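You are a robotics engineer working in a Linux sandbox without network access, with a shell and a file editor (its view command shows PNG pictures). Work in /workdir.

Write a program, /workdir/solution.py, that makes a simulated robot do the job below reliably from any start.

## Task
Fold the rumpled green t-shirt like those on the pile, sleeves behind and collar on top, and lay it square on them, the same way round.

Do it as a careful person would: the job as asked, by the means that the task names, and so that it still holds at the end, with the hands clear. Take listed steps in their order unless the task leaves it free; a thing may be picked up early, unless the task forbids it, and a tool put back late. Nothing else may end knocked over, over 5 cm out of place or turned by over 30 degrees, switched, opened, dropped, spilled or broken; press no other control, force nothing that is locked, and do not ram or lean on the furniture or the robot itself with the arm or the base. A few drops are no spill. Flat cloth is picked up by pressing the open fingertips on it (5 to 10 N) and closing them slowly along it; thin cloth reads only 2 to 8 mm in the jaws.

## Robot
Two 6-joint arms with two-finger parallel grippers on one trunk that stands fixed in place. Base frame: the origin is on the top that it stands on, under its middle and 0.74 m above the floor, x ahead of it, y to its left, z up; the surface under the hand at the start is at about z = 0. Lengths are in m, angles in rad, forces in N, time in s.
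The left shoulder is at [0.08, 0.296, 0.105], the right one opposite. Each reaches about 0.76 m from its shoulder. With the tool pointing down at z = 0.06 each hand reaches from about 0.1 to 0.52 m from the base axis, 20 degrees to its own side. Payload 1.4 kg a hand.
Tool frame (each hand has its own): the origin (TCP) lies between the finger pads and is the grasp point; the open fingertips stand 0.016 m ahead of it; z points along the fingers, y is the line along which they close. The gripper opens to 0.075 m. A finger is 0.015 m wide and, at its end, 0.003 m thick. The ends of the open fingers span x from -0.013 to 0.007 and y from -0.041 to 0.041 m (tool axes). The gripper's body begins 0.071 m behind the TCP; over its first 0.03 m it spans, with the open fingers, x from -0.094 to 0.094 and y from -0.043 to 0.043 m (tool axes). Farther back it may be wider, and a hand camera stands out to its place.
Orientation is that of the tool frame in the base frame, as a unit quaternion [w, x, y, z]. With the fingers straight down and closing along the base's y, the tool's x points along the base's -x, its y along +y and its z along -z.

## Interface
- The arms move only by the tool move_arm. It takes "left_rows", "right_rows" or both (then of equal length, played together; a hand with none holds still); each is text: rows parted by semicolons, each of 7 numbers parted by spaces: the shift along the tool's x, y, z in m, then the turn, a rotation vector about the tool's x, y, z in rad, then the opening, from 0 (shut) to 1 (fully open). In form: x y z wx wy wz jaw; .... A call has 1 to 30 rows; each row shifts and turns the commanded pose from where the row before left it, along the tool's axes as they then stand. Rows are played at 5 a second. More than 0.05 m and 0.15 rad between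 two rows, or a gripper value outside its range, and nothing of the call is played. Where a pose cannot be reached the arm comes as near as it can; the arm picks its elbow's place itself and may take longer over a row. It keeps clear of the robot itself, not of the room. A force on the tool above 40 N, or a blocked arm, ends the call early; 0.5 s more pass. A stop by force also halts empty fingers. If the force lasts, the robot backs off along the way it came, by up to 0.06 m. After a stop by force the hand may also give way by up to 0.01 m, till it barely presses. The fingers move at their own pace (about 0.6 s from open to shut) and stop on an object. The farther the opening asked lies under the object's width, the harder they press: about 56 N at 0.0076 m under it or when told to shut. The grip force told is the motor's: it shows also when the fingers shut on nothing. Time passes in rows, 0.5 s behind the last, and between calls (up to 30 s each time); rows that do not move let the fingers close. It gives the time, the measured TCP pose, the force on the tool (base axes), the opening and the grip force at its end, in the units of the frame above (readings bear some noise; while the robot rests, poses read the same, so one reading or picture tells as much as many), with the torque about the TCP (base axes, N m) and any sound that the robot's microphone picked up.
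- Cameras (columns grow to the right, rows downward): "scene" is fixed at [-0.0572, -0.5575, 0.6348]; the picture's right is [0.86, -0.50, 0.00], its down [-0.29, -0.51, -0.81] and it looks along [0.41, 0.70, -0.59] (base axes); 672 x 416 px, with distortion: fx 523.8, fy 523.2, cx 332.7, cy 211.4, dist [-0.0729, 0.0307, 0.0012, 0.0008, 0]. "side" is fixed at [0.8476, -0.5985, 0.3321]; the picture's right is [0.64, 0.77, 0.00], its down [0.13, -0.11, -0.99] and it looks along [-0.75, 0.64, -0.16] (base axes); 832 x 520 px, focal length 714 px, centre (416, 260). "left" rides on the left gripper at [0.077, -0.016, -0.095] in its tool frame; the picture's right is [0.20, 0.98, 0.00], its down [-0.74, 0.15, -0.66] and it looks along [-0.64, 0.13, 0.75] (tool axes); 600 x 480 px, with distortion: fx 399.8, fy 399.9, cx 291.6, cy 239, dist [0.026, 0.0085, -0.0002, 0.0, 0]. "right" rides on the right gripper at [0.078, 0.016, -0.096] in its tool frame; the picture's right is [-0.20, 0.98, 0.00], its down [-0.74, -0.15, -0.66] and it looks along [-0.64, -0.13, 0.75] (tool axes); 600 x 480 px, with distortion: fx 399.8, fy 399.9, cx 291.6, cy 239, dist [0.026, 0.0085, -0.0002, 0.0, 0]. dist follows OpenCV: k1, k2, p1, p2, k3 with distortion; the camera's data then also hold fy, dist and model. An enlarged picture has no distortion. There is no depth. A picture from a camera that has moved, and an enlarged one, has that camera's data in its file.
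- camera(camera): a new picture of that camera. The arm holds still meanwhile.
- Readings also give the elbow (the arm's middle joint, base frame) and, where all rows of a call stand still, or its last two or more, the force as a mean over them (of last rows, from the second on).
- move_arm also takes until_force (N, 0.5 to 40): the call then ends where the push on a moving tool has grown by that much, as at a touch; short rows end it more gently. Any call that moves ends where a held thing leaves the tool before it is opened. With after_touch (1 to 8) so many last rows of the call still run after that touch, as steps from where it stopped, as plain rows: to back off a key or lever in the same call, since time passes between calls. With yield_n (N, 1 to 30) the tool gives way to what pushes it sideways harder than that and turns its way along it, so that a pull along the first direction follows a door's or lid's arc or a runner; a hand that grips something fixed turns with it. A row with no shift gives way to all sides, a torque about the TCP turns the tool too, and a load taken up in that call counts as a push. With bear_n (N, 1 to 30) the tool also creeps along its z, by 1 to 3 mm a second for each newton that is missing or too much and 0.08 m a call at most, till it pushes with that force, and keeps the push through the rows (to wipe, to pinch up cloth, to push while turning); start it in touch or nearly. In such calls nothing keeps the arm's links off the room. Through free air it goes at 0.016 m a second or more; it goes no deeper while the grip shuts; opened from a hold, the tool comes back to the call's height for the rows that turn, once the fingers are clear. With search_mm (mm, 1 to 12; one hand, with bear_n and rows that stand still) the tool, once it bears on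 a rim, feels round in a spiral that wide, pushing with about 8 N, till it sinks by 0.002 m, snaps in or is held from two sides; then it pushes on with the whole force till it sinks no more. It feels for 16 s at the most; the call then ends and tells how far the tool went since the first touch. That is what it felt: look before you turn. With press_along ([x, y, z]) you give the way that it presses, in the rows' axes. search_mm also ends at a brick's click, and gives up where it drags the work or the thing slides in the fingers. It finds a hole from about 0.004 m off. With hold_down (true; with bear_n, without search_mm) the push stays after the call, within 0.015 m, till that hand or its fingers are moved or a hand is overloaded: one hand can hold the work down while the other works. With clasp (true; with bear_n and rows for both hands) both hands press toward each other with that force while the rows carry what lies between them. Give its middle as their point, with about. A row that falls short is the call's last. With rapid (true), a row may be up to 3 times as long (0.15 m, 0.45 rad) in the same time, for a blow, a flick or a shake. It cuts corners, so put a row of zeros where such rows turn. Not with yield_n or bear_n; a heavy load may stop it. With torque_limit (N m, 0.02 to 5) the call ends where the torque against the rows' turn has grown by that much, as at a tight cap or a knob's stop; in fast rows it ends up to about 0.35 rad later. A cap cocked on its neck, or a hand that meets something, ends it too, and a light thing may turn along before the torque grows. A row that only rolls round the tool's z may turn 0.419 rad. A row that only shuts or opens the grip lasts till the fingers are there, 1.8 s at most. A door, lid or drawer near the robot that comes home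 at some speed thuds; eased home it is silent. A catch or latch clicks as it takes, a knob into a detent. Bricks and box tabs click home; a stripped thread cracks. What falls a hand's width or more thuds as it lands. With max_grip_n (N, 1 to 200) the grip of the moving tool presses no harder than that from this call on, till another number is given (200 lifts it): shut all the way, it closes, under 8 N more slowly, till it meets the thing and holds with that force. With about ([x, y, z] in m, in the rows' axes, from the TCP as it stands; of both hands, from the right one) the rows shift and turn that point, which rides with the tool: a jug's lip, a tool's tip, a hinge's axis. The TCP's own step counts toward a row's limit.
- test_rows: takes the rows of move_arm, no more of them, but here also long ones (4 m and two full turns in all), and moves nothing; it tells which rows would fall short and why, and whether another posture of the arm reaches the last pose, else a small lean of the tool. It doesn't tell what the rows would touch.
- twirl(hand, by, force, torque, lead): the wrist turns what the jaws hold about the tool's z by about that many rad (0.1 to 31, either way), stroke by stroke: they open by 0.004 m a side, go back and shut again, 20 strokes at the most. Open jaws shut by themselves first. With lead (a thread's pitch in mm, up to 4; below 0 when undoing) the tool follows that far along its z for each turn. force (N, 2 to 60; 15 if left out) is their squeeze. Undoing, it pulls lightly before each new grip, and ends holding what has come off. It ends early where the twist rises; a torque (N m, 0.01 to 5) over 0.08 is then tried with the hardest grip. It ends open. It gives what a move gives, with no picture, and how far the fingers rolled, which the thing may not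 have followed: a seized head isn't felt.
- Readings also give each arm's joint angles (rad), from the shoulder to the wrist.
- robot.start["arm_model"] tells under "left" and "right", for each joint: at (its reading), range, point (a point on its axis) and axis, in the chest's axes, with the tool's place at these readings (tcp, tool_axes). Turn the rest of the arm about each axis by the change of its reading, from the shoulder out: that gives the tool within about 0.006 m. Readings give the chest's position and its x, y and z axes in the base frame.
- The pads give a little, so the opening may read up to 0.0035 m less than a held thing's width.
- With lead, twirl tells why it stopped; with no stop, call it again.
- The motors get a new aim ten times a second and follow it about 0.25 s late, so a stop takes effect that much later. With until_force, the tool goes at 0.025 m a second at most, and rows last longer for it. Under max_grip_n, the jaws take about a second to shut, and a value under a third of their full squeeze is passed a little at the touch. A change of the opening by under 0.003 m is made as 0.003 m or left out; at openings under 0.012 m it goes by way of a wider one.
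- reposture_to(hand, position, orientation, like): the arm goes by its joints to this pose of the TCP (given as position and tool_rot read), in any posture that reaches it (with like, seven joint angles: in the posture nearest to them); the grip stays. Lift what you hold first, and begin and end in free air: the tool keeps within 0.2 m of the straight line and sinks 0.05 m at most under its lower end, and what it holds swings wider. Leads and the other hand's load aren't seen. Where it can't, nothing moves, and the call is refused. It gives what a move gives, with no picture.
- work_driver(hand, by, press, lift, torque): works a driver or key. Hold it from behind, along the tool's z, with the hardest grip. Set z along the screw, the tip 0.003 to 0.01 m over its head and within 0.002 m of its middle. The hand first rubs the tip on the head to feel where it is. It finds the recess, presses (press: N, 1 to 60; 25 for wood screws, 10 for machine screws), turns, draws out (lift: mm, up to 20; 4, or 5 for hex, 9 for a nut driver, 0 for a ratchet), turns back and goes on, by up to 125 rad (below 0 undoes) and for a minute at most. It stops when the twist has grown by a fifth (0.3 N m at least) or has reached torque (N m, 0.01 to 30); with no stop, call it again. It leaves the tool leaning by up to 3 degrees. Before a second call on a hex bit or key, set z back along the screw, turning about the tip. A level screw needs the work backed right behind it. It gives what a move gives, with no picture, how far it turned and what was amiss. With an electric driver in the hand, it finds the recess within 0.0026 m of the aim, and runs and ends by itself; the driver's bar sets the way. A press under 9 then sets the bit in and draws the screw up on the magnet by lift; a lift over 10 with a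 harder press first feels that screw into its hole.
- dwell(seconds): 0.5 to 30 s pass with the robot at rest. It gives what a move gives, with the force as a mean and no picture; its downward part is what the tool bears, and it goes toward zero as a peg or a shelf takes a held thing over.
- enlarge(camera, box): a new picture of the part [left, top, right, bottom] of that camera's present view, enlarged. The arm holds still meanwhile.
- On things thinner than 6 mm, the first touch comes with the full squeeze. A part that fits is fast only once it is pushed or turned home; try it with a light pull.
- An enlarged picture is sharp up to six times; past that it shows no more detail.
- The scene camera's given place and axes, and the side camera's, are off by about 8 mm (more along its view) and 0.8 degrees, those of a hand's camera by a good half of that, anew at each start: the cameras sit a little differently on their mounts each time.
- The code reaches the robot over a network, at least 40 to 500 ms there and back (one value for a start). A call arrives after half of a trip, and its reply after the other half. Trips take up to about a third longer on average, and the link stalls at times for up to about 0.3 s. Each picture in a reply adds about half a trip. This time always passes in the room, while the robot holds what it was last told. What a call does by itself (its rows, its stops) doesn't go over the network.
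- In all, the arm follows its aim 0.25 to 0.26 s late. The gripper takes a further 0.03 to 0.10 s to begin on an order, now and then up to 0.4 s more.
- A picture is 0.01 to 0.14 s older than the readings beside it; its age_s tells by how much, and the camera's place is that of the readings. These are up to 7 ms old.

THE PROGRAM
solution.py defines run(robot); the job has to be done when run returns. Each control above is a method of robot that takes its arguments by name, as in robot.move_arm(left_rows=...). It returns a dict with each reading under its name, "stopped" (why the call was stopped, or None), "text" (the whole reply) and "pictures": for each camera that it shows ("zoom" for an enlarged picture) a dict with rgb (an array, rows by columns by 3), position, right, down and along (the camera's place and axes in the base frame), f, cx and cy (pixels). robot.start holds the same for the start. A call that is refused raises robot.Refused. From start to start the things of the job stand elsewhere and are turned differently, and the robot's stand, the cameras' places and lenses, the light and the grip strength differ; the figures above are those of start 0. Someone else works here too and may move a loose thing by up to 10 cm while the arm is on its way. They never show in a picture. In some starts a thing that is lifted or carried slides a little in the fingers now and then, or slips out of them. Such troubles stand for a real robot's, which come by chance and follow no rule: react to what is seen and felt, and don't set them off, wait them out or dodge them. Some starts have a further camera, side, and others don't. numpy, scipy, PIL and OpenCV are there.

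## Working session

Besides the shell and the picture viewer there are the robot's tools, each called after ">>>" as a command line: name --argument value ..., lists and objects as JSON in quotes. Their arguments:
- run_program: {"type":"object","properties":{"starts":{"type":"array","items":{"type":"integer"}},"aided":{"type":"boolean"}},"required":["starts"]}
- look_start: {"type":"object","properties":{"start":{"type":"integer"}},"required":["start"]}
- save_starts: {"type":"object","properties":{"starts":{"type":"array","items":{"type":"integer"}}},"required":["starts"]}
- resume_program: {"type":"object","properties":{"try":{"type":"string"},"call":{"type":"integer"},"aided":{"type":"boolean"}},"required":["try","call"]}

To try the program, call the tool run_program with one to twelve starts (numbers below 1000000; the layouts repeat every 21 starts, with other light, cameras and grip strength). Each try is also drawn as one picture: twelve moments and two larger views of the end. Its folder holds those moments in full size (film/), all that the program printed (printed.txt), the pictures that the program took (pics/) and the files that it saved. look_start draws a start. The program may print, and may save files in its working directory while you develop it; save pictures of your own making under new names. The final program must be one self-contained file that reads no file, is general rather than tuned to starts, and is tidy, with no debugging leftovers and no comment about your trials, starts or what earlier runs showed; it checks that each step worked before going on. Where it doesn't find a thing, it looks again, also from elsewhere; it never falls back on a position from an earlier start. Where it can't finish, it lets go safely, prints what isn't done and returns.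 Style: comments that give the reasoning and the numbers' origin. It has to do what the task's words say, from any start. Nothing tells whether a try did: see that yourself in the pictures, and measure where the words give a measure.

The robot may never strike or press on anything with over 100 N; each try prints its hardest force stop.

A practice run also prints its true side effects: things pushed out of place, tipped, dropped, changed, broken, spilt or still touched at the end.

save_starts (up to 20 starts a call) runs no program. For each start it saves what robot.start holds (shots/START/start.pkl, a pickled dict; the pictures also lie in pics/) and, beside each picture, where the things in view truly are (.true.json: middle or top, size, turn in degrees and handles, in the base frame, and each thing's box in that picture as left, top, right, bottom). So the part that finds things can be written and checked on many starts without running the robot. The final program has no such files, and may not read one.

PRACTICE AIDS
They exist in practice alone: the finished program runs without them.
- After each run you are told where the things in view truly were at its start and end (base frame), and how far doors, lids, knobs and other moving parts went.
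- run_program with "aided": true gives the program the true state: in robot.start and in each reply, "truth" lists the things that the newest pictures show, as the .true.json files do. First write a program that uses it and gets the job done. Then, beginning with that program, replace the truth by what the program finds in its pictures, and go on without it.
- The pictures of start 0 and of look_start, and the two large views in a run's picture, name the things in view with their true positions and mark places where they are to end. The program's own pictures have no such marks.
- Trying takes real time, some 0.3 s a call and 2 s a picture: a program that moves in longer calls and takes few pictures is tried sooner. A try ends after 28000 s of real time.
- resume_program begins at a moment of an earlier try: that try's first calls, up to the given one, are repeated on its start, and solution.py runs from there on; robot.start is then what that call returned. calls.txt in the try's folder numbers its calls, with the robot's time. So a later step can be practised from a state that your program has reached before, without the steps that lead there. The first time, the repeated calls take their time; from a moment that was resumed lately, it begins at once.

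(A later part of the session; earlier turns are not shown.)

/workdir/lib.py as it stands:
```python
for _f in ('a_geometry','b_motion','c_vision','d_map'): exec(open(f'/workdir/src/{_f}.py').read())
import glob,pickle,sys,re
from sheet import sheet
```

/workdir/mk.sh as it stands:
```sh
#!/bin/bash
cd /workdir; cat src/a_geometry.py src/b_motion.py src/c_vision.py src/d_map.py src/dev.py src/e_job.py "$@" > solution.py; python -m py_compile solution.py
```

```bash
cd /workdir && cat src/a_geometry.py src/b_motion.py
```

```text
import cv2
import numpy as np
from scipy import ndimage
from scipy.spatial import cKDTree
from scipy.spatial.transform import Rotation

HANDS = ("left", "right")
SIDE = {"left": 1, "right": -1}
UP = np.array([0.0, 0.0, 1.0])
TIP = 0.016        # the fingertips stand this far ahead of the TCP
FULL_GAP = 0.075   # the gripper's whole opening


class Trouble(Exception):
    """A step did not work out."""


# ---------------------------------------------------------------- geometry

def vec(*numbers):
    return np.array(numbers, float)


def turn(rotvec):
    return cv2.Rodrigues(np.array(rotvec, float))[0]


def rotvec(matrix):
    return Rotation.from_matrix(matrix).as_rotvec()


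def along(degrees):
    """The level unit vector with this heading."""
    return vec(np.cos(np.radians(degrees)), np.sin(np.radians(degrees)), 0)


def heading(v):
    return np.degrees(np.arctan2(v[1], v[0]))


def wrap(degrees):
    return (degrees + 180) % 360 - 180


def tool(yaw, lean=0.0, toward=0.0):
    """Fingers down, closing across the heading `yaw`; then the tips lean toward a heading."""
    down = turn(np.radians(yaw) * UP) @ np.diag([-1.0, 1.0, -1.0])
    return turn(np.radians(lean) * along(toward - 90)) @ down


class Arm:
    """One arm's kinematics, from the model that the robot gives."""

    MOVING = [0, 1, 3, 4, 5, 6]   # the third of the seven readings belongs to no joint

    def __init__(self, model, chest):
        self.rest = np.array(model["at"])[self.MOVING]
        self.points = np.array(model["point"])[self.MOVING] + chest
        axes = np.array(model["axis"])[self.MOVING]
        self.axes = axes / np.linalg.norm(axes, axis=1, keepdims=True)
        self.tcp = np.array(model["tcp"]) + chest
        self.tool_axes = Rotation.from_matrix(np.array(model["tool_axes"]).T).as_matrix()
        # The margin keeps a trailing or sagging arm off its joints' ends.
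        self.low, self.high = (np.array(model["range"])[self.MOVING] + [0.06, -0.06]).T
        # The elbow is straight at 0.24 rad; near there the arm stalls and misreads forces.
        self.low[2] = 0.62
        self.foot = self.points[0] * [1, 1, 0]
        self.offset = np.zeros(6)   # true joint angles less the readings
        self.mount = np.zeros(6)    # the camera's true turn and shift on its mount

    def chain(self, q):
        """The tool's place and axes, and each joint's place and axis."""
        rot, shift, points, axes = np.eye(3), np.zeros(3), [], []
        for point, axis, angle in zip(self.points, self.axes, q - self.rest):
            points.append(rot @ point + shift)
            axes.append(rot @ axis)
            step = turn(axis * angle)
            shift = rot @ (point - step @ point) + shift
            rot = rot @ step
        return rot @ self.tcp + shift, rot @ self.tool_axes, np.array(points), np.array(axes)

    def pose(self, q):
        return self.chain(q)[:2]

    def within_reach(self, tip, axes):
        """The axes, leaned outward as far as a high or far place demands."""
        out = (tip - self.foot) * [1, 1, 0]
        reach = np.linalg.norm(out)
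        lean = np.arctan2(axes[:, 2] @ out / reach, -axes[2, 2])
        # Seen from the side the arm is two links of 0.26 m from a shoulder at (0.02, 0.105),
        # and the fingertips hang 0.257 m under the wrist and 0.044 m nearer in.
        for need in np.arange(lean, np.pi / 2, 0.01):
            wrist = complex(reach - 0.02, tip[2] - 0.105) + complex(0.044, 0.257) * np.exp(1j * need)
            if abs(wrist) < 0.5 and np.angle(wrist) - np.arccos(abs(wrist) / 0.52) < need + 0.07:
                break
        return turn((need - lean) * np.cross(out / reach, UP)) @ axes

    def solve(self, tip, axes, q):
        """True joint angles for the fingertips' pose, from the guess q; the lean gives way."""
        axes = self.within_reach(tip, axes)
        place = tip - TIP * axes[:, 2]
        weight = 0.02   # m per rad: the place counts far more than the lean
        low, high = self.low + self.offset, self.high + self.offset
        q = np.clip(q, low, high)
        for _ in range(40):
            p, rot, points, hinges = self.chain(q)
            error = np.r_[place - p, weight * rotvec(axes @ rot.T)]
            jacobian = np.r_[np.cross(hinges, p - points).T, weight * hinges.T]
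            free = np.ones(6, bool)
            for _ in range(3):
                j = jacobian * free
                step = np.linalg.solve(j.T @ j + 2e-5 * np.eye(6), j.T @ error)
                stuck = ((q <= low) & (step < 0)) | ((q >= high) & (step > 0))
                if not stuck.any():
                    break
                free &= ~stuck
            size = np.abs(step).max()
            q = np.clip(q + step * 0.3 / max(size, 0.3), low, high)
            if size < 1e-3:
                break
        return q


# ---------------------------------------------------------------- moving

class Hands:
    """Moves the fingertips in true coordinates, through the robot's relative rows."""

    def __init__(self, robot):
        self.robot, self.now = robot, robot.start
        chest = np.array(self.now["chest position"])
        self.arms = {h: Arm(self.now["arm_model"][h], chest) for h in HANDS}
        # Rows count along the commanded axes, so these are tracked; the commanded place is
        # taken from the reading at each call, which cancels the soft joints' sag.
        self.aimed = {h: self.read_pose(h)[1] for h in HANDS}
        self.jaw = {h: 1.0 for h in HANDS}

    def readings(self, hand):
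        return np.array(self.now[hand + "_joint angles"])[Arm.MOVING]

    def joints(self, hand):
        return self.readings(hand) + self.arms[hand].offset

    def read_pose(self, hand):
        w, x, y, z = self.now[hand + "_tool_rot"]
        return np.array(self.now[hand + "_position"]), Rotation.from_quat([x, y, z, w]).as_matrix()

    def pose(self, hand):
        """The fingertips' true place and the tool's true axes."""
        place, axes = self.arms[hand].pose(self.joints(hand))
        return place + TIP * axes[:, 2], axes

    def gap(self, hand):
        return self.now[hand + "_finger_gap"]

    def call(self, rows, **options):
        """One call of move_arm; a stop leaves the command where the tool is."""
        self.now = self.robot.move_arm(**options, **{
            h + "_rows": ";".join(" ".join(f"{x:.5f}" for x in row) for row in rows[h])
            for h in rows})
        if self.now["stopped"] or "out of reach" in self.now["text"]:
            self.aimed.update({h: self.read_pose(h)[1] for h in rows})
            raise Trouble(self.now["stopped"] or "a pose was out of reach")

    def play(self, paths):
        """Play equally long lists of true joint angles, split into rows that are short enough."""
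        last = {h: (self.read_pose(h)[0], self.aimed[h]) for h in paths}
        rows = {h: [] for h in paths}
        for step in zip(*paths.values()):
            goal = {h: self.arms[h].pose(q - self.arms[h].offset) for h, q in zip(paths, step)}
            shift = {h: goal[h][0] - last[h][0] for h in paths}
            swing = {h: rotvec(last[h][1].T @ goal[h][1]) for h in paths}
            parts = 1 + int(max(max(np.linalg.norm(shift[h]) / 0.049,
                                    np.linalg.norm(swing[h]) / 0.148) for h in paths))
            for h in paths:
                rows[h] += [[*(shift[h] @ last[h][1] @ turn(swing[h] * k / parts) / parts),
                             *(swing[h] / parts), self.jaw[h]] for k in range(parts)]
            last = goal
        self.aimed.update({h: last[h][1] for h in paths})
        for first in range(0, len(next(iter(rows.values()))), 30):
            self.call({h: rows[h][first:first + 30] for h in rows})

    def move(self, *waypoints, pace=0.04):
        """Straight lines through waypoints {hand: (fingertips, axes)}, pace metres a row."""
        last = {h: self.pose(h) for h in waypoints[0]}
        paths = {h: [self.joints(h)] for h in last}
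        for goal in waypoints:
            swing = {h: rotvec(last[h][1].T @ goal[h][1]) for h in last}
            steps = 1 + int(max(max(np.linalg.norm(goal[h][0] - last[h][0]) / pace,
                                    np.linalg.norm(swing[h]) / 0.13) for h in last))
            for share in np.arange(1, steps + 1) / steps:
                for h in last:
                    axes = last[h][1] @ turn(swing[h] * share)
                    tip = last[h][0] + (goal[h][0] - last[h][0]) * share
                    paths[h].append(self.arms[h].solve(tip, axes, paths[h][-1]))
            last = goal
        self.play({h: path[1:] for h, path in paths.items()})

    def swing(self, goals):
        """Go to true joint angles {hand: q} by the joints, which never meets a joint's end."""
        steps = 1
        for h, q in goals.items():
            poses = [self.arms[h].pose(a) for a in np.linspace(self.joints(h), q, 9)]
            steps = max([steps] + [8 * max(np.linalg.norm(a[0] - b[0]) / 0.046,
                                           np.linalg.norm(rotvec(a[1].T @ b[1])) / 0.14)
                                   for a, b in zip(poses, poses[1:])])
        self.play({h: np.linspace(self.joints(h), q, int(steps) + 2)[1:] for h, q in goals.items()})

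    def swing_to(self, goals):
        """Go to poses {hand: (fingertips, axes)} by the joints."""
        self.swing({h: self.arms[h].solve(tip, axes, self.guess(h, tip, axes))
                    for h, (tip, axes) in goals.items()})

    def guess(self, hand, tip, axes):
        """Of a few plain postures that face the place, the one whose tool is turned most alike."""
        arm = self.arms[hand]
        postures = [vec(0, 0, 1.6, 1.3, 1.57, roll) for roll in (-1.6, -0.8, 0, 0.8, 1.6)]
        for q in postures:
            q[0] = np.radians(heading(tip - arm.foot)) * arm.axes[0, 2]
        return min(postures, key=lambda q: np.linalg.norm(rotvec(arm.pose(q)[1].T @ axes)))

    def settle(self, goals):
        """Friction leaves the tool some millimetres short: add what is missing, twice at most."""
        for _ in range(2):
            if all(np.linalg.norm(self.pose(h)[0] - tip) < 0.003 for h, (tip, _) in goals.items()):
                return
            self.move(goals)

    def stand(self, hands, rows=1, **options):
        self.call({h: [[0, 0, 0, 0, 0, 0, self.jaw[h]]] * rows for h in hands}, **options)

    def grip(self, hands, opening):
        self.jaw.update({h: opening for h in hands})
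        self.stand(hands)

    def press(self, hand, force):
        """Creep straight down from just above the cloth until the fingertips bear on it."""
        down = [float(x) for x in -UP @ self.aimed[hand]]
        for _ in range(5):
            height = self.pose(hand)[0][2]
            self.stand([hand], 4, bear_n=force, press_along=down)
            if height - self.pose(hand)[0][2] < 0.002:
                return
        raise Trouble("the fingers did not come to rest on the cloth")

    def picture(self, hand):
        return self.readings(hand), self.robot.camera(camera=hand)["pictures"][hand]

    def view(self, hand):
        return View(self.arms[hand], *self.picture(hand))
```

```bash
cd /workdir && cat src/e_job.py src/dev.py src/x15.py
```

```text
# ---------------------------------------------------------------- the job

PARK = vec(-0.3, -0.6, 1.6, 1.4, 1.4, 0.6)
HIGH = vec(0.22, -0.4, 1.42, 1.44, 0.85, 1.95)
NEAR = vec(0.1, -0.8, 1.75, 1.44, 0.8, 1.9)
FAR = vec(0.35, -0.1, 1.15, 1.44, 0.95, 1.9)
ACROSS = vec(1.2, 0.1, 1.25, 1.44, 2.3, -1.95)
SLANT = vec(0.8, -0.4, 1.76, 1.45, 1.2, 0.6)
LOW_VIEWS = [((0.3, 0.17, 0.135), -90, 0), ((0.22, 0.05, 0.135), -10, 0), ((0.33, 0.1, 0.09), -100, 10)]
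HALF = [(0, 0), (-0.009, 0.007), (-0.040, 0.0975), (-0.097, 0.203), (-0.186, 0.154), (-0.175, 0.118)]
OTHER = {"left": "right", "right": "left"}


def overhead(arm, point):
    """The posture that holds the camera 0.4 m above a point, with a free view straight down."""
    out = (point - arm.foot)[:2]
    aside = np.arcsin(min(0.128 / np.linalg.norm(out), 0.8))
    shoulder = np.arcsin(np.clip((np.linalg.norm(out) * np.cos(aside) - 0.34) / 0.264, -0.7, 0.6))
    return vec(np.radians(heading(out)) * arm.axes[0, 2] - aside, shoulder, 1.31 - shoulder, 1.45, 1.15, 1.95)


def rectangle(points):
    """The least rectangle round the points: its frame, with the length ahead, and its size."""
    centre, size, angle = cv2.minAreaRect(points[:, :2].astype(np.float32))
    return Frame(centre, angle + 90 * (size[1] > size[0])), max(size), min(size)


class Job:
    def __init__(self, robot):
        self.hands = Hands(robot)

    def survey(self):
        H = self.hands
        shots = {h: [] for h in HANDS}
        H.swing({h: PARK for h in HANDS})
        for h in HANDS:
            for posture in (NEAR, HIGH, SLANT, ACROSS):
                H.swing({h: posture})
                shots[h].append(H.picture(h))
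            for (x, y, z), yaw, lean in LOW_VIEWS:
                H.swing_to({h: (vec(x, SIDE[h] * y, z), tool(SIDE[h] * yaw, lean, SIDE[h] * yaw))})
                shots[h].append(H.picture(h))
            H.swing({h: PARK})
            H.arms[h].in_picture = own_hand([picture for _, picture in shots[h]])
        views = [View(H.arms[h], *shot) for h in HANDS for shot in shots[h]]
        confirmed = calibrate(views)
        log("confirmed", confirmed.round(2), [np.degrees(a.offset).round(1) for a in H.arms.values()])
        return views

    def look(self, left=(NEAR, FAR), right=(NEAR, FAR)):
        H = self.hands
        H.jaw = {h: 1.0 for h in HANDS}
        views = []
        for h, postures in (("right", right), ("left", left)):
            for k, posture in enumerate(postures):
                H.swing({h: posture, OTHER[h]: PARK} if k == 0 else {h: posture})
                views.append(H.view(h))
        return views

    def pinch(self, grips, opening):
        """grips: {hand: (point, axes)}"""
        H = self.hands
        H.jaw.update({h: opening / FULL_GAP for h in grips})
        above = {h: (p * [1, 1, 0] + (p[2] + 0.016) * UP, axes) for h, (p, axes) in grips.items()}
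        H.move(above)
        H.settle(above)
        for h in grips:
            H.press(h, 8)
        log('   pinch miss', {h: ((H.pose(h)[0] - grips[h][0]) * 1e3).round() for h in grips})
        try:
            H.grip(grips, 0)
        except Trouble:
            H.grip(grips, 0)
        return {h: H.gap(h) for h in grips}

    def find_pile(self, guess):
        H = self.hands
        for _ in range(2):
            H.swing({"right": overhead(H.arms["right"], guess), "left": PARK})
            m = Map([H.view("right")], 0.038)
            piece = min(m.pieces(), key=lambda p: np.linalg.norm(m.points[p].mean(0) - guess))
            frame, length, width = rectangle(m.points[piece])
            off = np.linalg.norm((frame.origin - guess)[:2])
            guess = frame.origin
            if off < 0.025:
                break
        inner = ndimage.binary_erosion(piece, iterations=4)
        light = m.rgb[..., 0].astype(float)
        printed = inner & (light > 1.8 * np.median(light[inner]))
        if frame.local(m.points[printed])[:, 0].mean() > 0:
            frame.yaw += 180
        frame.yaw = wrap(frame.yaw)
        log('pile', frame.origin, frame.yaw, length, width, off)
        draw(H, m, 'pile', [frame(0.1)], [[frame(a * length / 2, b * width / 2) for a, b in ((1, 1), (1, -1), (-1, -1), (-1, 1), (1, 1))]])
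        return frame, length, width

# ---- development only
import time, pickle, glob, json
say=print; _LOG=[]
def log(*a):
    if not _LOG: _LOG.append(open('log.txt','w'))
    say(*a,file=_LOG[0],flush=True)
class Spy:
    def __init__(s,r):
        s.r=r; s.start=r.start; s.n=0; s.Refused=r.Refused; s.truth=None; s.tl=''; s.seen=set()
    def __getattr__(s,name):
        def f(**kw):
            t=time.time(); L=getattr(s.r,name)(**kw); s.n+=1
            if 'clock' in L:
                hs=[h for h in HANDS if h+'_rows' in kw]; n=kw[hs[0]+'_rows'].count(';')+1 if hs else 0
                o={k:v for k,v in kw.items() if 'rows' not in k and k!='press_along'}
                log(f"[{s.n}] {time.time()-t:.0f}s t={L['clock']} n={n} {o or ''} {(L['stopped'] or '')[:90]}",*[f"| {h[0]} {(s.H.pose(h)[0]*1e3).round().astype(int) if 0 else (true_tip(s.H,L,h)*1e3).round().astype(int)} F{np.round(L[h+'_wrist_force']).astype(int)} g{L[h+'_finger_gap']*1e3:.1f}/{L[h+'_grasp_force']:.0f}" for h in hs])
                for l in L['text'].split('\n'):
                    if not l.startswith(('left_','right_','chest','clock','stopped')) and 'joints allow' not in l and 'so far' not in l: log('     >>',l[:250])
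                e=np.array(L['left_elbow'])
                if e[1]-e[0]>0.45: log('     !! left elbow',e)
            if 'truth' in L:
                T=L['truth']; T=T['things'] if isinstance(T,dict) else T
                for th in T:
                    if th['name']=='green t-shirt': s.truth=th; s.tl=f"c {(np.array(th['corners'])*1e3).round().astype(int).tolist()} own {(np.array(th['own_corners'])*1e3).round().astype(int).tolist()} neck {(np.array(th['neck'])*1e3).round().astype(int).tolist()} open {th['lies_open']} top {th['top_z']}"
            return L
        return f
def true_tip(H,L,h):
    p,R=H.arms[h].pose(np.array(L[h+'_joint angles'])[Arm.MOVING]+H.arms[h].offset); return p+TIP*R[:,2]
def snap(H,cams,tag):
    for c in cams.split():
        if c=='side' and 'side' not in H.robot.start.get('pictures',{}): continue
        p=H.robot.camera(camera=c)['pictures'][c]; cv2.imwrite(f'p_{H.robot.n:03d}_{c}_{tag}.jpg',p['rgb'][...,::-1])
    log('   ',tag,H.robot.tl)
def draw(H,m,tag,marks=(),lines=()):
    im=np.ascontiguousarray(m.rgb[...,::-1]); k=2; im=cv2.resize(im,None,fx=k,fy=k,interpolation=cv2.INTER_CUBIC)
    px=lambda p:(int(((p[1]-MAP_Y[0])/CELL+0.5)*k),int(((p[0]-MAP_X[0])/CELL+0.5)*k))
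    for x in np.arange(0,0.8,0.1):
        for y in np.arange(-0.7,0.51,0.1): cv2.circle(im,px((x,y)),1,(255,255,0),-1)
    for p in marks: cv2.circle(im,px(p),4,(0,0,255),-1)
    for l in lines: cv2.polylines(im,[np.array([px(p) for p in l])],False,(0,255,255),1,cv2.LINE_AA)
    cv2.imwrite(f'm_{H.robot.n:03d}_{tag}.jpg',im[::-1,::-1]); log('   ',tag,H.robot.tl)
def which_start(robot):
    p=robot.start['pictures']['scene']['position']
    for f in glob.glob('/workdir/shots/*/pics/000_scene.json'):
        if np.abs(np.array(json.load(open(f))['position'])-p).max()<1e-3: return int(f.split('/')[3])
    return -1

def save_state(J,**kw):
    H=J.hands; kw={k:(('F',v.origin,v.yaw) if isinstance(v,Frame) else v) for k,v in kw.items()}
    pickle.dump(dict(arms={h:a.__dict__ for h,a in H.arms.items()},aimed=H.aimed,jaw=H.jaw,now={k:v for k,v in H.now.items() if k not in('pictures','truth')},kw=kw),open(f'state_{H.robot.n}.pkl','wb')); say('state',H.robot.n)
def load_state(robot,f):
    D=pickle.load(open(f,'rb')); robot=Spy(robot); robot.start=pickle.load(open('/workdir/shots/2/start.pkl','rb')); J=Job(robot); H=robot.H=J.hands
    for h in HANDS: H.arms[h].__dict__.update(D['arms'][h])
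    H.aimed,H.jaw,H.now=D['aimed'],D['jaw'],D['now']
    return J,{k:(Frame(*v[1:]) if isinstance(v,tuple) and isinstance(v[0],str) else v) for k,v in D['kw'].items()}

def upr(H,h,tip,yaw,lean=0): return tip, tool(yaw,lean,heading(tip-H.arms[h].foot))

def shoulders(m):
    shirt = m.pieces()[0]; c = m.contour(shirt); mid = m.points[shirt].mean(0)
    L, el = match(c, HALF)
    R, er = match(c, [(s, -t) for s, t in HALF[::-1]])
    log('shoulders', L.origin, L.yaw, el, R.origin, R.yaw, er)
    return L, R
def half_point(F, side, t):
    u = t - 0.050
    s = np.interp(u, [p[1] for p in HALF[:4]], [p[0] for p in HALF[:4]])
    return F(s - 0.022, side * (u - 0.010))
def hang_lay(J, L, R, t=0.14, opening=0.03, extra=0.0, psi=78):
    H = J.hands
    G = {'left': half_point(L, 1, t), 'right': half_point(R, -1, t)}
    a = heading(G['left'] - G['right']) - 90
    grips = {h: (G[h], tool(a - SIDE[h] * 45, 15, a - SIDE[h] * 45)) for h in HANDS}
    H.swing_to({h: (p + 0.09 * UP, ax) for h, (p, ax) in grips.items()})
    g = J.pinch(grips, opening)
    hw = t - 0.012 + extra
    def W(x, y, z, a, rel=45):
        return {h: upr(H, h, vec(x, y, z) + SIDE[h] * hw * along(a + 90), np.clip(a - SIDE[h] * rel, -90, 120 if h == 'right' else 5), 15) for h in HANDS}
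    m = ((G['left'] + G['right']) / 2 + vec(0.33, 0, 0)) / 2
    H.move({h: (G[h] + 0.08 * UP, grips[h][1]) for h in HANDS}, W(m[0], m[1], 0.28, a / 2), W(0.36, -0.03, 0.46, 20), pace=0.045)
    st = vec(0.30, -0.17, 0); d = along(psi)
    H.move(W(0.32, -0.13, 0.45, 55), W(*st[:2], 0.44, psi), W(*st[:2], 0.40, psi), pace=0.03)
    H.move(*[W(*(st + d * 0.38 * f)[:2], 0.40 - 0.385 * f, psi) for f in (0.25, 0.5, 0.75, 1)], pace=0.035)
    H.grip(HANDS, 0.5)
    H.move({h: upr(H, h, H.pose(h)[0] + 0.09 * UP - (h == 'right') * 0.03 * along(50), psi - SIDE[h] * 45, 15) for h in HANDS})
    return g
def flat_frame(m):
    c = m.contour(m.pieces()[0])
    F, e = match(c, [(0.16, .16), (0, .16), (0, -.16), (0.16, -.16)], lambda f: abs(wrap(f.yaw - 76)) < 40)
    P = F.local(np.c_[c.real, c.imag, 0 * c.real])
    top = P[np.abs(P[:, 1] - 0.094) < 0.004, 0].max()
    log('flat', F.origin, F.yaw, e, top)
    return F, top
def zdrape(J, F, top, zrev=0.2, pull=0.018, w=0.03, S=Frame((0.365, 0.03), 86), lean=38, stretch=0.004):
    H = J.hands
    G = {'left': F(top - 0.016, 0.094), 'right': F(0.016, 0.094)}
    span = np.linalg.norm(G['left'] - G['right']) + stretch
    yaw = {'left': -180, 'right': 0}
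    grips = {h: (G[h], tool(F.yaw + yaw[h])) for h in HANDS}
    H.swing_to({h: (p + 0.10 * UP, ax) for h, (p, ax) in grips.items()})
    g = J.pinch(grips, w)
    def W(t, z, pit):
        return {h: (S(SIDE[h] * span / 2, t, z), tool(S.yaw + yaw[h], pit, S.yaw - 90)) for h in HANDS}
    tp = 0.345; t0 = -0.094 + (tp - zrev)
    H.move({h: (G[h] + 0.05 * UP, grips[h][1]) for h in HANDS}, W(t0, 0.2, 20), W(t0 - 0.01, 0.38, 50), W(t0, 0.37, 50), pace=0.04)
    te = 0.094 - w / 2 + pull
    H.move(W(t0, tp, 45), W(-0.094, zrev, 25), pace=0.02)
    H.move(W((te - 0.094) / 2, zrev * 0.6, 25), W(te, 0.012, lean), pace=0.02)
    H.grip(HANDS, 0.25)
    back = {h: (H.pose(h)[0] - 0.035 * H.pose(h)[1][:, 2], H.pose(h)[1]) for h in HANDS}
    H.move(back, {h: (p + vec(0.03, 0, 0.09), tool(S.yaw + yaw[h], 10, S.yaw - 90)) for h, (p, _) in back.items()}, pace=0.025)
    return g
def strip_frame(m):
    c = m.contour(m.pieces()[0]); P = np.c_[c.real, c.imag, 0 * c.real]
    F, L, W = rectangle(P)
    if np.sin(np.radians(F.yaw)) < 0: F.yaw += 180
    F.yaw = wrap(F.yaw); Q = F.local(P)
    prof = [(Q[np.abs(Q[:, 0] - s) < 0.005, 1].min(), Q[np.abs(Q[:, 0] - s) < 0.005, 1].max()) for s in np.linspace(-0.17, 0.17, 7)]
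    say('strip', round(L, 3), round(W, 3), round(F.yaw), [round((b - a) * 1e3) for a, b in prof])
    return Frame(F(L / 2, np.mean(prof[3])), F.yaw), prof[3][1] - prof[3][0]
def pull_in(H, p, limit):
    out = (p - H.arms['left'].foot) * [1, 1, 0]; r = np.linalg.norm(out)
    return -out / r * max(0, r - limit)
def two_hand(J, S, width, pile, w=0.03, L=0.222, inset=0.016, mode='a'):
    H = J.hands; hw = width / 2 - inset
    G = {h: S(-L, SIDE[h] * hw) for h in HANDS}
    skew = {'left': -20, 'right': 30}; lean = {'left': 35, 'right': 0}
    def ax(h, a, ln=None): return tool(a - 90 + skew[h], lean[h] if ln is None else ln, a - 90 + skew[h])
    grips = {h: (G[h], ax(h, S.yaw)) for h in HANDS}
    H.swing_to({'left': (G['left'] + 0.08 * UP + 0.04 * along(S.yaw + 90), grips['left'][1]), 'right': (G['right'] + 0.08 * UP, grips['right'][1])})
    g = J.pinch(grips, w)
    Lh = L - w / 2; hw += 0.002
    def W(c, z, a): return {h: (c * [1, 1, 0] + SIDE[h] * hw * along(a + 90) + z * UP, ax(h, a)) for h in HANDS}
    a = pile.yaw; goal = pile(-0.114 + w / 2); end = goal.copy()
    lf, rf = H.arms['left'].foot, H.arms['right'].foot
    for _ in range(40):
        end += pull_in(H, end + hw * along(a + 90), 0.70)
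        way = end + hw * along(a + 90) - lf
        if np.cross(rf - lf, way / np.linalg.norm(way))[2] > 0.115: break
        end += 0.005 * along(a)
    begin = end + (Lh + 0.01) * along(a); begin += pull_in(H, begin + hw * along(a + 90), 0.745)
    b = heading(begin - end)
    say('residual', ((goal - end) * 1e3).round(), 'turn', round(b - a))
    H.move(W(S(-L), Lh + 0.03, S.yaw), pace=0.025)
    snap(H, 'scene', 'half')
    H.move(W((S(-L) + begin) / 2, Lh + 0.075, (S.yaw + b) / 2), W(begin, Lh + 0.065, b), pace=0.025)
    H.move(W(begin, Lh + 0.045, b), pace=0.025)
    snap(H, 'scene side', 'over')
    H.move(W((begin + end) / 2, 0.042 + Lh * 0.56, b), W(end, 0.06, b), pace=0.02)
    snap(H, 'scene', 'laid')
    def away(hs):
        H.grip(hs, 0.25)
        H.move({h: (H.pose(h)[0] - 0.004 * along(a) + 0.04 * UP, H.pose(h)[1]) for h in hs}, {h: (H.pose(h)[0] + 0.015 * along(a) + 0.08 * UP, H.pose(h)[1]) for h in hs}, pace=0.025)
    def left_off():
        p, R = H.pose('left'); H.move({'left': (p + 0.2 * along(85) + 0.08 * UP, R)}); H.swing({'left': PARK})
    def drag(p0, p1, yaw):
        R = tool(yaw); H.swing_to({'right': (p0 * [1, 1, 0] + 0.13 * UP, R)}); J.pinch({'right': (p0 * [1, 1, 0] + 0.05 * UP, R)}, w)
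        H.move({'right': (p0 * [1, 1, 0] + 0.062 * UP, R)}, {'right': (p1 * [1, 1, 0] + 0.06 * UP, R)}, pace=0.012); away(['right'])
    if np.linalg.norm(goal - end) < 0.015:
        away(HANDS); left_off()
    elif mode == 'a':
        away(['left']); left_off()
        H.move({'right': W(goal, 0.06, a)['right']}, pace=0.012); away(['right'])
        final(J, pile, 'mid')
    else:
        away(HANDS); left_off(); final(J, pile, 'mid')
        drag(end + 0.01 * along(b), goal + 0.01 * along(a), a - 90)
    return g
def final(J, pile, tag='end'):
    H = J.hands; H.jaw['right'] = 1.0
    H.swing({'right': overhead(H.arms['right'], pile.origin + 0.04 * along(heading(pile.origin - H.arms['right'].foot)))}); v = H.view('right')
    if v: draw(H, Map([v], 0.052), tag + 'end', [], [[pile(a * .1145, b * .0945) for a, b in ((1, 1), (1, -1), (-1, -1), (-1, 1), (1, 1))]])
def run(robot):
    robot = Spy(robot); J = Job(robot); H = robot.H = J.hands; k = which_start(robot)
    views = J.survey(); m = Map(views)
    L, R = shoulders(m)
    pc = m.pieces()[1]; pile, _, _ = J.find_pile(m.points[pc].mean(0))
    H.swing({'right': PARK})
    g = hang_lay(J, L, R, extra=0.003)
    m = Map(J.look()); F, top = flat_frame(m); draw(H, m, 'flat', [F(top - 0.016, 0.094), F(0.016, 0.094)])
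    say(g, robot.tl[-22:])
    g = zdrape(J, F, top)
    m = Map(J.look()); S, width = strip_frame(m); draw(H, m, 'strip', [S(-0.225)])
    say(g, robot.tl[-22:])
    save_state(J, S=S, width=width, pile=pile)
    g = two_hand(J, S, width, pile, mode='ab'[k in (17, 23, 10)])
    final(J, pile); H.swing({'right': PARK + vec(1.0, 0, 0, 0, 0, 0)}); snap(H, 'scene side', 'end'); say(g, robot.tl)
```

```bash
cd /workdir && cat src/c_vision.py src/d_map.py maps.py; ./mk.sh src/x15.py
```

```text
# ---------------------------------------------------------------- seeing

CLOTH_Z = 0.003   # the outline of two flat layers of cloth lies about this high


def tint_of(rgb):
    """Green less red as a share of all light: shadows and exposure do not change it."""
    smooth = cv2.GaussianBlur(rgb.astype(np.float32), (0, 0), 0.8)
    return (smooth[..., 1] - smooth[..., 0]) / (smooth.sum(2) + 20)


def own_hand(pictures):
    """The pixels that are dark and not green in most of a hand's pictures: its open gripper."""
    votes = 0
    for picture in pictures:
        level = cv2.GaussianBlur(picture["rgb"].max(2), (0, 0), 1)
        votes += (level < 0.62 * np.percentile(level, 80)) & (tint_of(picture["rgb"]) < 0.03)
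    parts = ndimage.label(ndimage.binary_opening(votes > 0.7 * len(pictures)))[0]
    return ndimage.binary_fill_holes(np.isin(parts, parts[-1][parts[-1] > 0]))


class View:
    """A hand camera's picture, sorted into green cloth, bare table and the rest."""

    def __init__(self, arm, readings, picture):
        self.arm, self.readings, self.rgb = arm, readings, picture["rgb"]
        self.lens = np.array([[picture["f"], 0, picture["cx"]],
                              [0, picture.get("fy", picture["f"]), picture["cy"]], [0, 0, 1]])
        self.dist = np.array(picture.get("dist", np.zeros(5)), float)
        self.play = np.zeros(6)   # this posture's own turn and shift, from the joints' slack
        p, rot = arm.pose(readings)
        axes = np.array([picture["right"], picture["down"], picture["along"]]).T
        self.axes_on_tool = rot.T @ Rotation.from_matrix(axes).as_matrix()
        self.place_on_tool = rot.T @ (np.array(picture["position"]) - p)

        tint = tint_of(self.rgb)
        clearance = ndimage.distance_transform_edt(~arm.in_picture)
        self.clear = clearance > 4
        self.cloth = ndimage.binary_opening((tint > 0.03) & self.clear, iterations=2)
        self.cloth = ndimage.binary_fill_holes(self.cloth)   # the print belongs to the cloth
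        self.table = ndimage.binary_opening((tint < -0.035) & self.clear) & ~self.cloth

        edge = self.cloth & ~ndimage.binary_erosion(self.cloth, border_value=1)
        edge &= (ndimage.distance_transform_edt(~self.table) < 4.5) & (clearance > 8)
        rows, cols = (a[::4] for a in np.nonzero(edge))
        blur = cv2.GaussianBlur(self.cloth.astype(np.float32), (0, 0), 3)
        inward = np.stack([g[rows, cols] for g in np.gradient(blur)[::-1]], 1)
        inward /= np.linalg.norm(inward, axis=1, keepdims=True) + 1e-9
        pixels = np.c_[cols, rows].astype(float)
        self.edge_rays = self.rays(pixels)
        self.tangent_rays = self.rays(pixels + inward[:, ::-1] * [1, -1])

    def fingertip_miss(self, mount):
        """How many pixels the two fingertips are seen from where this mount would show them."""
        tips = vec([0.007, -0.039, TIP], [0.007, 0.039, TIP]) - self.place_on_tool
        rows, cols = np.nonzero(self.arm.in_picture)
        seen = []
        for u, v in self._pixels(tips @ self.axes_on_tool):
            near = np.hypot(cols - u, rows - v) < 60
            top = near & (rows < rows[near].min() + 4)
            seen.append([cols[top].mean(), rows[top].min()])
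        shown = self._pixels((tips - mount[3:]) @ turn(mount[:3]) @ self.axes_on_tool)
        return (shown - seen).ravel()

    def _pixels(self, seen):
        depth = np.maximum(seen[..., 2], 1e-3)
        x, y = seen[..., 0] / depth, seen[..., 1] / depth
        k1, k2, p1, p2, k3 = self.dist
        r2 = np.minimum(x * x + y * y, 2.0)
        scale = 1 + r2 * (k1 + r2 * (k2 + r2 * k3))
        x, y = (x * scale + 2 * p1 * x * y + p2 * (r2 + 2 * x * x),
                y * scale + p1 * (r2 + 2 * y * y) + 2 * p2 * x * y)
        return np.stack([x, y], -1) * np.diag(self.lens)[:2] + self.lens[:2, 2]

    def rays(self, pixels):
        if len(pixels) == 0:
            return np.zeros((0, 3))
        flat = cv2.undistortPoints(pixels[:, None], self.lens, self.dist)[:, 0]
        return np.c_[flat, np.ones(len(flat))]

    def camera(self):
        """The camera's true place and axes, as well as they are known."""
        p, rot = self.arm.pose(self.readings + self.arm.offset)
        p, rot = p + self.play[3:], turn(self.play[:3]) @ rot
        return (p + rot @ (self.place_on_tool + self.arm.mount[3:]),
                rot @ turn(self.arm.mount[:3]) @ self.axes_on_tool)

    def project(self, points):
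        place, axes = self.camera()
        return self._pixels((points - place) @ axes)

    def outline(self, z=CLOTH_Z):
        """The cloth's edge cast on the level z: points and their unit normals."""
        place, axes = self.camera()
        cast = []
        for rays in (self.edge_rays, self.tangent_rays):
            way = rays @ axes.T
            cast.append(place + way * (z - place[2]) / np.minimum(way[:, 2:], -1e-3))
        normals = np.cross(cast[1] - cast[0], UP)
        return cast[0], normals / (np.linalg.norm(normals, axis=1, keepdims=True) + 1e-12)


def pair_up(points, normals, others, other_normals, reach):
    """Indices of outline points that lie within reach of each other and face the same way."""
    if len(points) == 0 or len(others) == 0:
        return np.zeros(0, int), np.zeros(0, int)
    tree = cKDTree(np.c_[others, reach * other_normals])
    distance, nearest = tree.query(np.c_[points, reach * normals])
    near = np.flatnonzero(distance < reach)
    return near, nearest[near]


def calibrate(views):
    """Find the joints' offsets and the cameras' mounts that make all views' outlines agree.

    Returns for each view the share of its outline that other views confirm within 4 mm.
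    """
    arms = list(dict.fromkeys(view.arm for view in views))
    first_play = 12 * len(arms)
    # What to expect: joints 2 degrees off, mounts 0.5 degrees and 3 mm, as the robot's
    # description has it; a posture's own slack is a fraction of that.
    spread = np.r_[np.tile([0.04] * 6 + [0.008] * 3 + [0.004] * 3, len(arms)),
                   np.tile([0.008] * 3 + [0.002] * 3, len(views))]
    x = np.zeros(len(spread))
    for reach in np.r_[np.geomspace(0.08, 0.004, 14), 0.004, 0.004]:
        for i, arm in enumerate(arms):
            arm.offset, arm.mount = x[12 * i:12 * i + 6], x[12 * i + 6:12 * i + 12]
        outlines, slopes = [], []
        prior = np.diag(spread ** -2)
        for k, view in enumerate(views):
            own = slice(first_play + 6 * k, first_play + 6 * k + 6)
            view.play = x[own]
            tcp, rot, joints, hinges = view.arm.chain(view.readings + view.arm.offset)
            place = view.camera()[0]
            # How the camera turns and shifts with each unknown.
            motion = np.zeros((6, len(x)))
            i = 12 * arms.index(view.arm)
            motion[:, i:i + 6] = np.r_[hinges.T, np.cross(hinges, place - joints).T]
            motion[:3, i + 6:i + 9] = motion[3:, i + 9:i + 12] = rot
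            motion[:, own] = np.eye(6)
            motion[3:, own][:, :3] = np.cross(np.eye(3), place - tcp).T
            # The fingertips themselves are only some millimetres off.
            tip = np.zeros((3, len(x)))
            tip[:, i:i + 6] = np.cross(hinges, tcp - joints).T
            prior += tip.T @ tip / (0.008 ** 2 * len(views))
            points, normals = view.outline()
            ray = points - place
            # A ray's foot slides along the ray to stay on the table.
            felt = normals - UP * ((normals * ray).sum(1) / ray[:, 2])[:, None]
            outlines.append((points, normals))
            slopes.append(np.c_[np.cross(ray, felt), felt] @ motion)
        normal, gradient = prior, prior @ x
        for i, arm in enumerate(arms):
            view = next(view for view in views if view.arm is arm)
            miss = view.fingertip_miss(arm.mount)
            slope = np.zeros((4, len(x)))
            for k, nudge in enumerate(1e-4 * np.eye(6)):
                slope[:, 12 * i + 6 + k] = (view.fingertip_miss(arm.mount + nudge) - miss) / 1e-4
            normal += slope.T @ slope / 2 ** 2   # a tip is found to 2 pixels
            gradient += slope.T @ miss / 2 ** 2
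        confirmed = [np.zeros(len(points), bool) for points, _ in outlines]
        for a, b in zip(*np.triu_indices(len(views), 1)):
            i, j = pair_up(*outlines[a], *outlines[b], reach)
            miss = ((outlines[a][0][i] - outlines[b][0][j]) * outlines[b][1][j]).sum(1)
            # Neighbouring points err alike, so each counts for little.
            weight = 0.3 / len(views) / ((reach / 4) ** 2 + miss ** 2)
            slope = slopes[a][i] - slopes[b][j]
            normal += slope.T @ (slope * weight[:, None])
            gradient += slope.T @ (miss * weight)
            confirmed[a][i] = confirmed[b][j] = True
        x = x - np.linalg.solve(normal, gradient)
    return np.array([c.mean() if len(c) else 0.0 for c in confirmed])


CELL = 0.002                  # the map's grain
MAP_X, MAP_Y = (-0.06, 0.80), (-0.72, 0.52)   # all that the arms reach


class Map:
    """Views merged on the level z, as seen from straight above."""

    def __init__(self, views, z=CLOTH_Z):
        x, y = np.meshgrid(np.arange(*MAP_X, CELL), np.arange(*MAP_Y, CELL), indexing="ij")
        self.points = np.stack([x, y, np.full_like(x, z)], -1)
        cloth, table = np.zeros((2, *x.shape), bool)
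        colour, weights = np.zeros((*x.shape, 3)), np.zeros(x.shape)
        for view in views:
            pixels = view.project(self.points).astype(np.float32)
            layers = np.dstack([view.cloth, view.table, view.clear]).astype(np.float32)
            layers = cv2.remap(layers, pixels, None, cv2.INTER_LINEAR) > 0.5
            cloth |= layers[..., 0]
            table |= layers[..., 1]
            # The steepest view of a spot shows it best.
            ray = self.points - view.camera()[0]
            weight = layers[..., 2] * (ray[..., 2] ** 2 / (ray ** 2).sum(-1)) ** 8
            colour += cv2.remap(view.rgb, pixels, None, cv2.INTER_LINEAR) * weight[..., None]
            weights += weight
        self.rgb = (colour / (weights[..., None] + 1e-30)).astype(np.uint8)
        self.table = table
        # What stands up hides the table behind it from one view, but not from another.
        self.cloth = ndimage.binary_fill_holes(ndimage.binary_opening(cloth & ~table, iterations=2))

    def pieces(self):
        """The masks of the pieces of cloth over 100 cm2, the largest first."""
        labels, count = ndimage.label(self.cloth)
        masks = [labels == k for k in 1 + np.argsort(-np.bincount(labels.ravel())[1:])[:4]]
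        return [m for m in masks if m.sum() * CELL ** 2 > 0.01]

    def contour(self, mask):
        """The mask's outline as complex numbers, anticlockwise, one every CELL."""
        found = cv2.findContours(mask.astype(np.uint8), cv2.RETR_EXTERNAL, cv2.CHAIN_APPROX_NONE)
        cols, rows = max(found[0], key=len)[:, 0].T
        line = ndimage.gaussian_filter1d(self.points[rows, cols, :2], 1.5, axis=0, mode="wrap")
        line = line @ [1, 1j]
        if (np.conj(line) * np.roll(line, -1)).imag.sum() < 0:
            line = line[::-1]
        return evenly(np.r_[line, line[0]])


def evenly(line):
    length = np.r_[0, np.cumsum(np.abs(np.diff(line)))]
    return np.interp(np.arange(0, length[-1], CELL), length, line)


class Frame:
    """A place and a heading on the table; frame(s, t) lies s ahead of it and t to its left."""

    def __init__(self, origin, yaw):
        self.origin, self.yaw = vec(origin[0], origin[1], 0), yaw

    def __call__(self, s, t=0.0, z=0.0):
        return self.origin + s * along(self.yaw) + t * along(self.yaw + 90) + z * UP

    def local(self, points):
        return (points - self.origin) @ turn(np.radians(self.yaw) * UP)


def match(contour, corners, accept=lambda frame: True):
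    """Where a stretch of the contour runs most like the line through corners [(s, t), ...].

    Returns the frame of those corners and the mean miss.
    """
    shape = evenly(np.array(corners) @ [1, 1j])
    stretches = contour[(np.arange(len(contour))[:, None] + np.arange(len(shape))) % len(contour)]
    centred = stretches - stretches.mean(1, keepdims=True)
    spin = np.exp(1j * np.angle(centred @ np.conj(shape - shape.mean())))
    miss = np.abs(centred - spin[:, None] * (shape - shape.mean())).mean(1)
    for k in np.argsort(miss):
        origin = stretches[k].mean() - spin[k] * shape.mean()
        frame = Frame((origin.real, origin.imag), np.degrees(np.angle(spin[k])))
        if accept(frame):
            return frame, miss[k]
    return None, np.inf

"""maps.py RUN tags(comma) cols w : cropped maps / photos, per start"""
from lib import *
runs=sorted([r for x in sys.argv[1].split(',') for r in glob.glob(f'runs/{x}*')],key=lambda r:(r[5:8],int(re.findall(r'start(\d+)',r)[0])))
ims=[];lab=[]
for r in runs:
    for tag in sys.argv[2].split(','):
        for f in sorted(glob.glob(f'{r}/{tag[0]}_*{tag[1:]}.jpg')):
            im=cv2.imread(f)
            if tag[0]=='m':
                g=(im[...,1].astype(int)-im[...,2]>12).astype(np.uint8); g=cv2.morphologyEx(g,cv2.MORPH_OPEN,np.ones((7,7)))
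                n,l,st,c=cv2.connectedComponentsWithStats(g); k=1+st[1:,4].argmax() if n>1 else 0
                h=180 if re.search('end|pile|pack',tag) else 290; cx,cy=int(st[k,0]+st[k,2]/2),int(st[k,1]+st[k,3]/2)
                im=cv2.getRectSubPix(im,(2*h,int(2*h*(0.55 if 'strip' in tag and len(sys.argv)>5 else 1))),(cx,cy))
            ims.append(im); lab.append(r[5:].replace('start','s')+' '+f.split('/')[-1][6:-4])
sheet(ims,'v/a.png',int(sys.argv[3]),int(sys.argv[4]),lab); print(len(ims))
```

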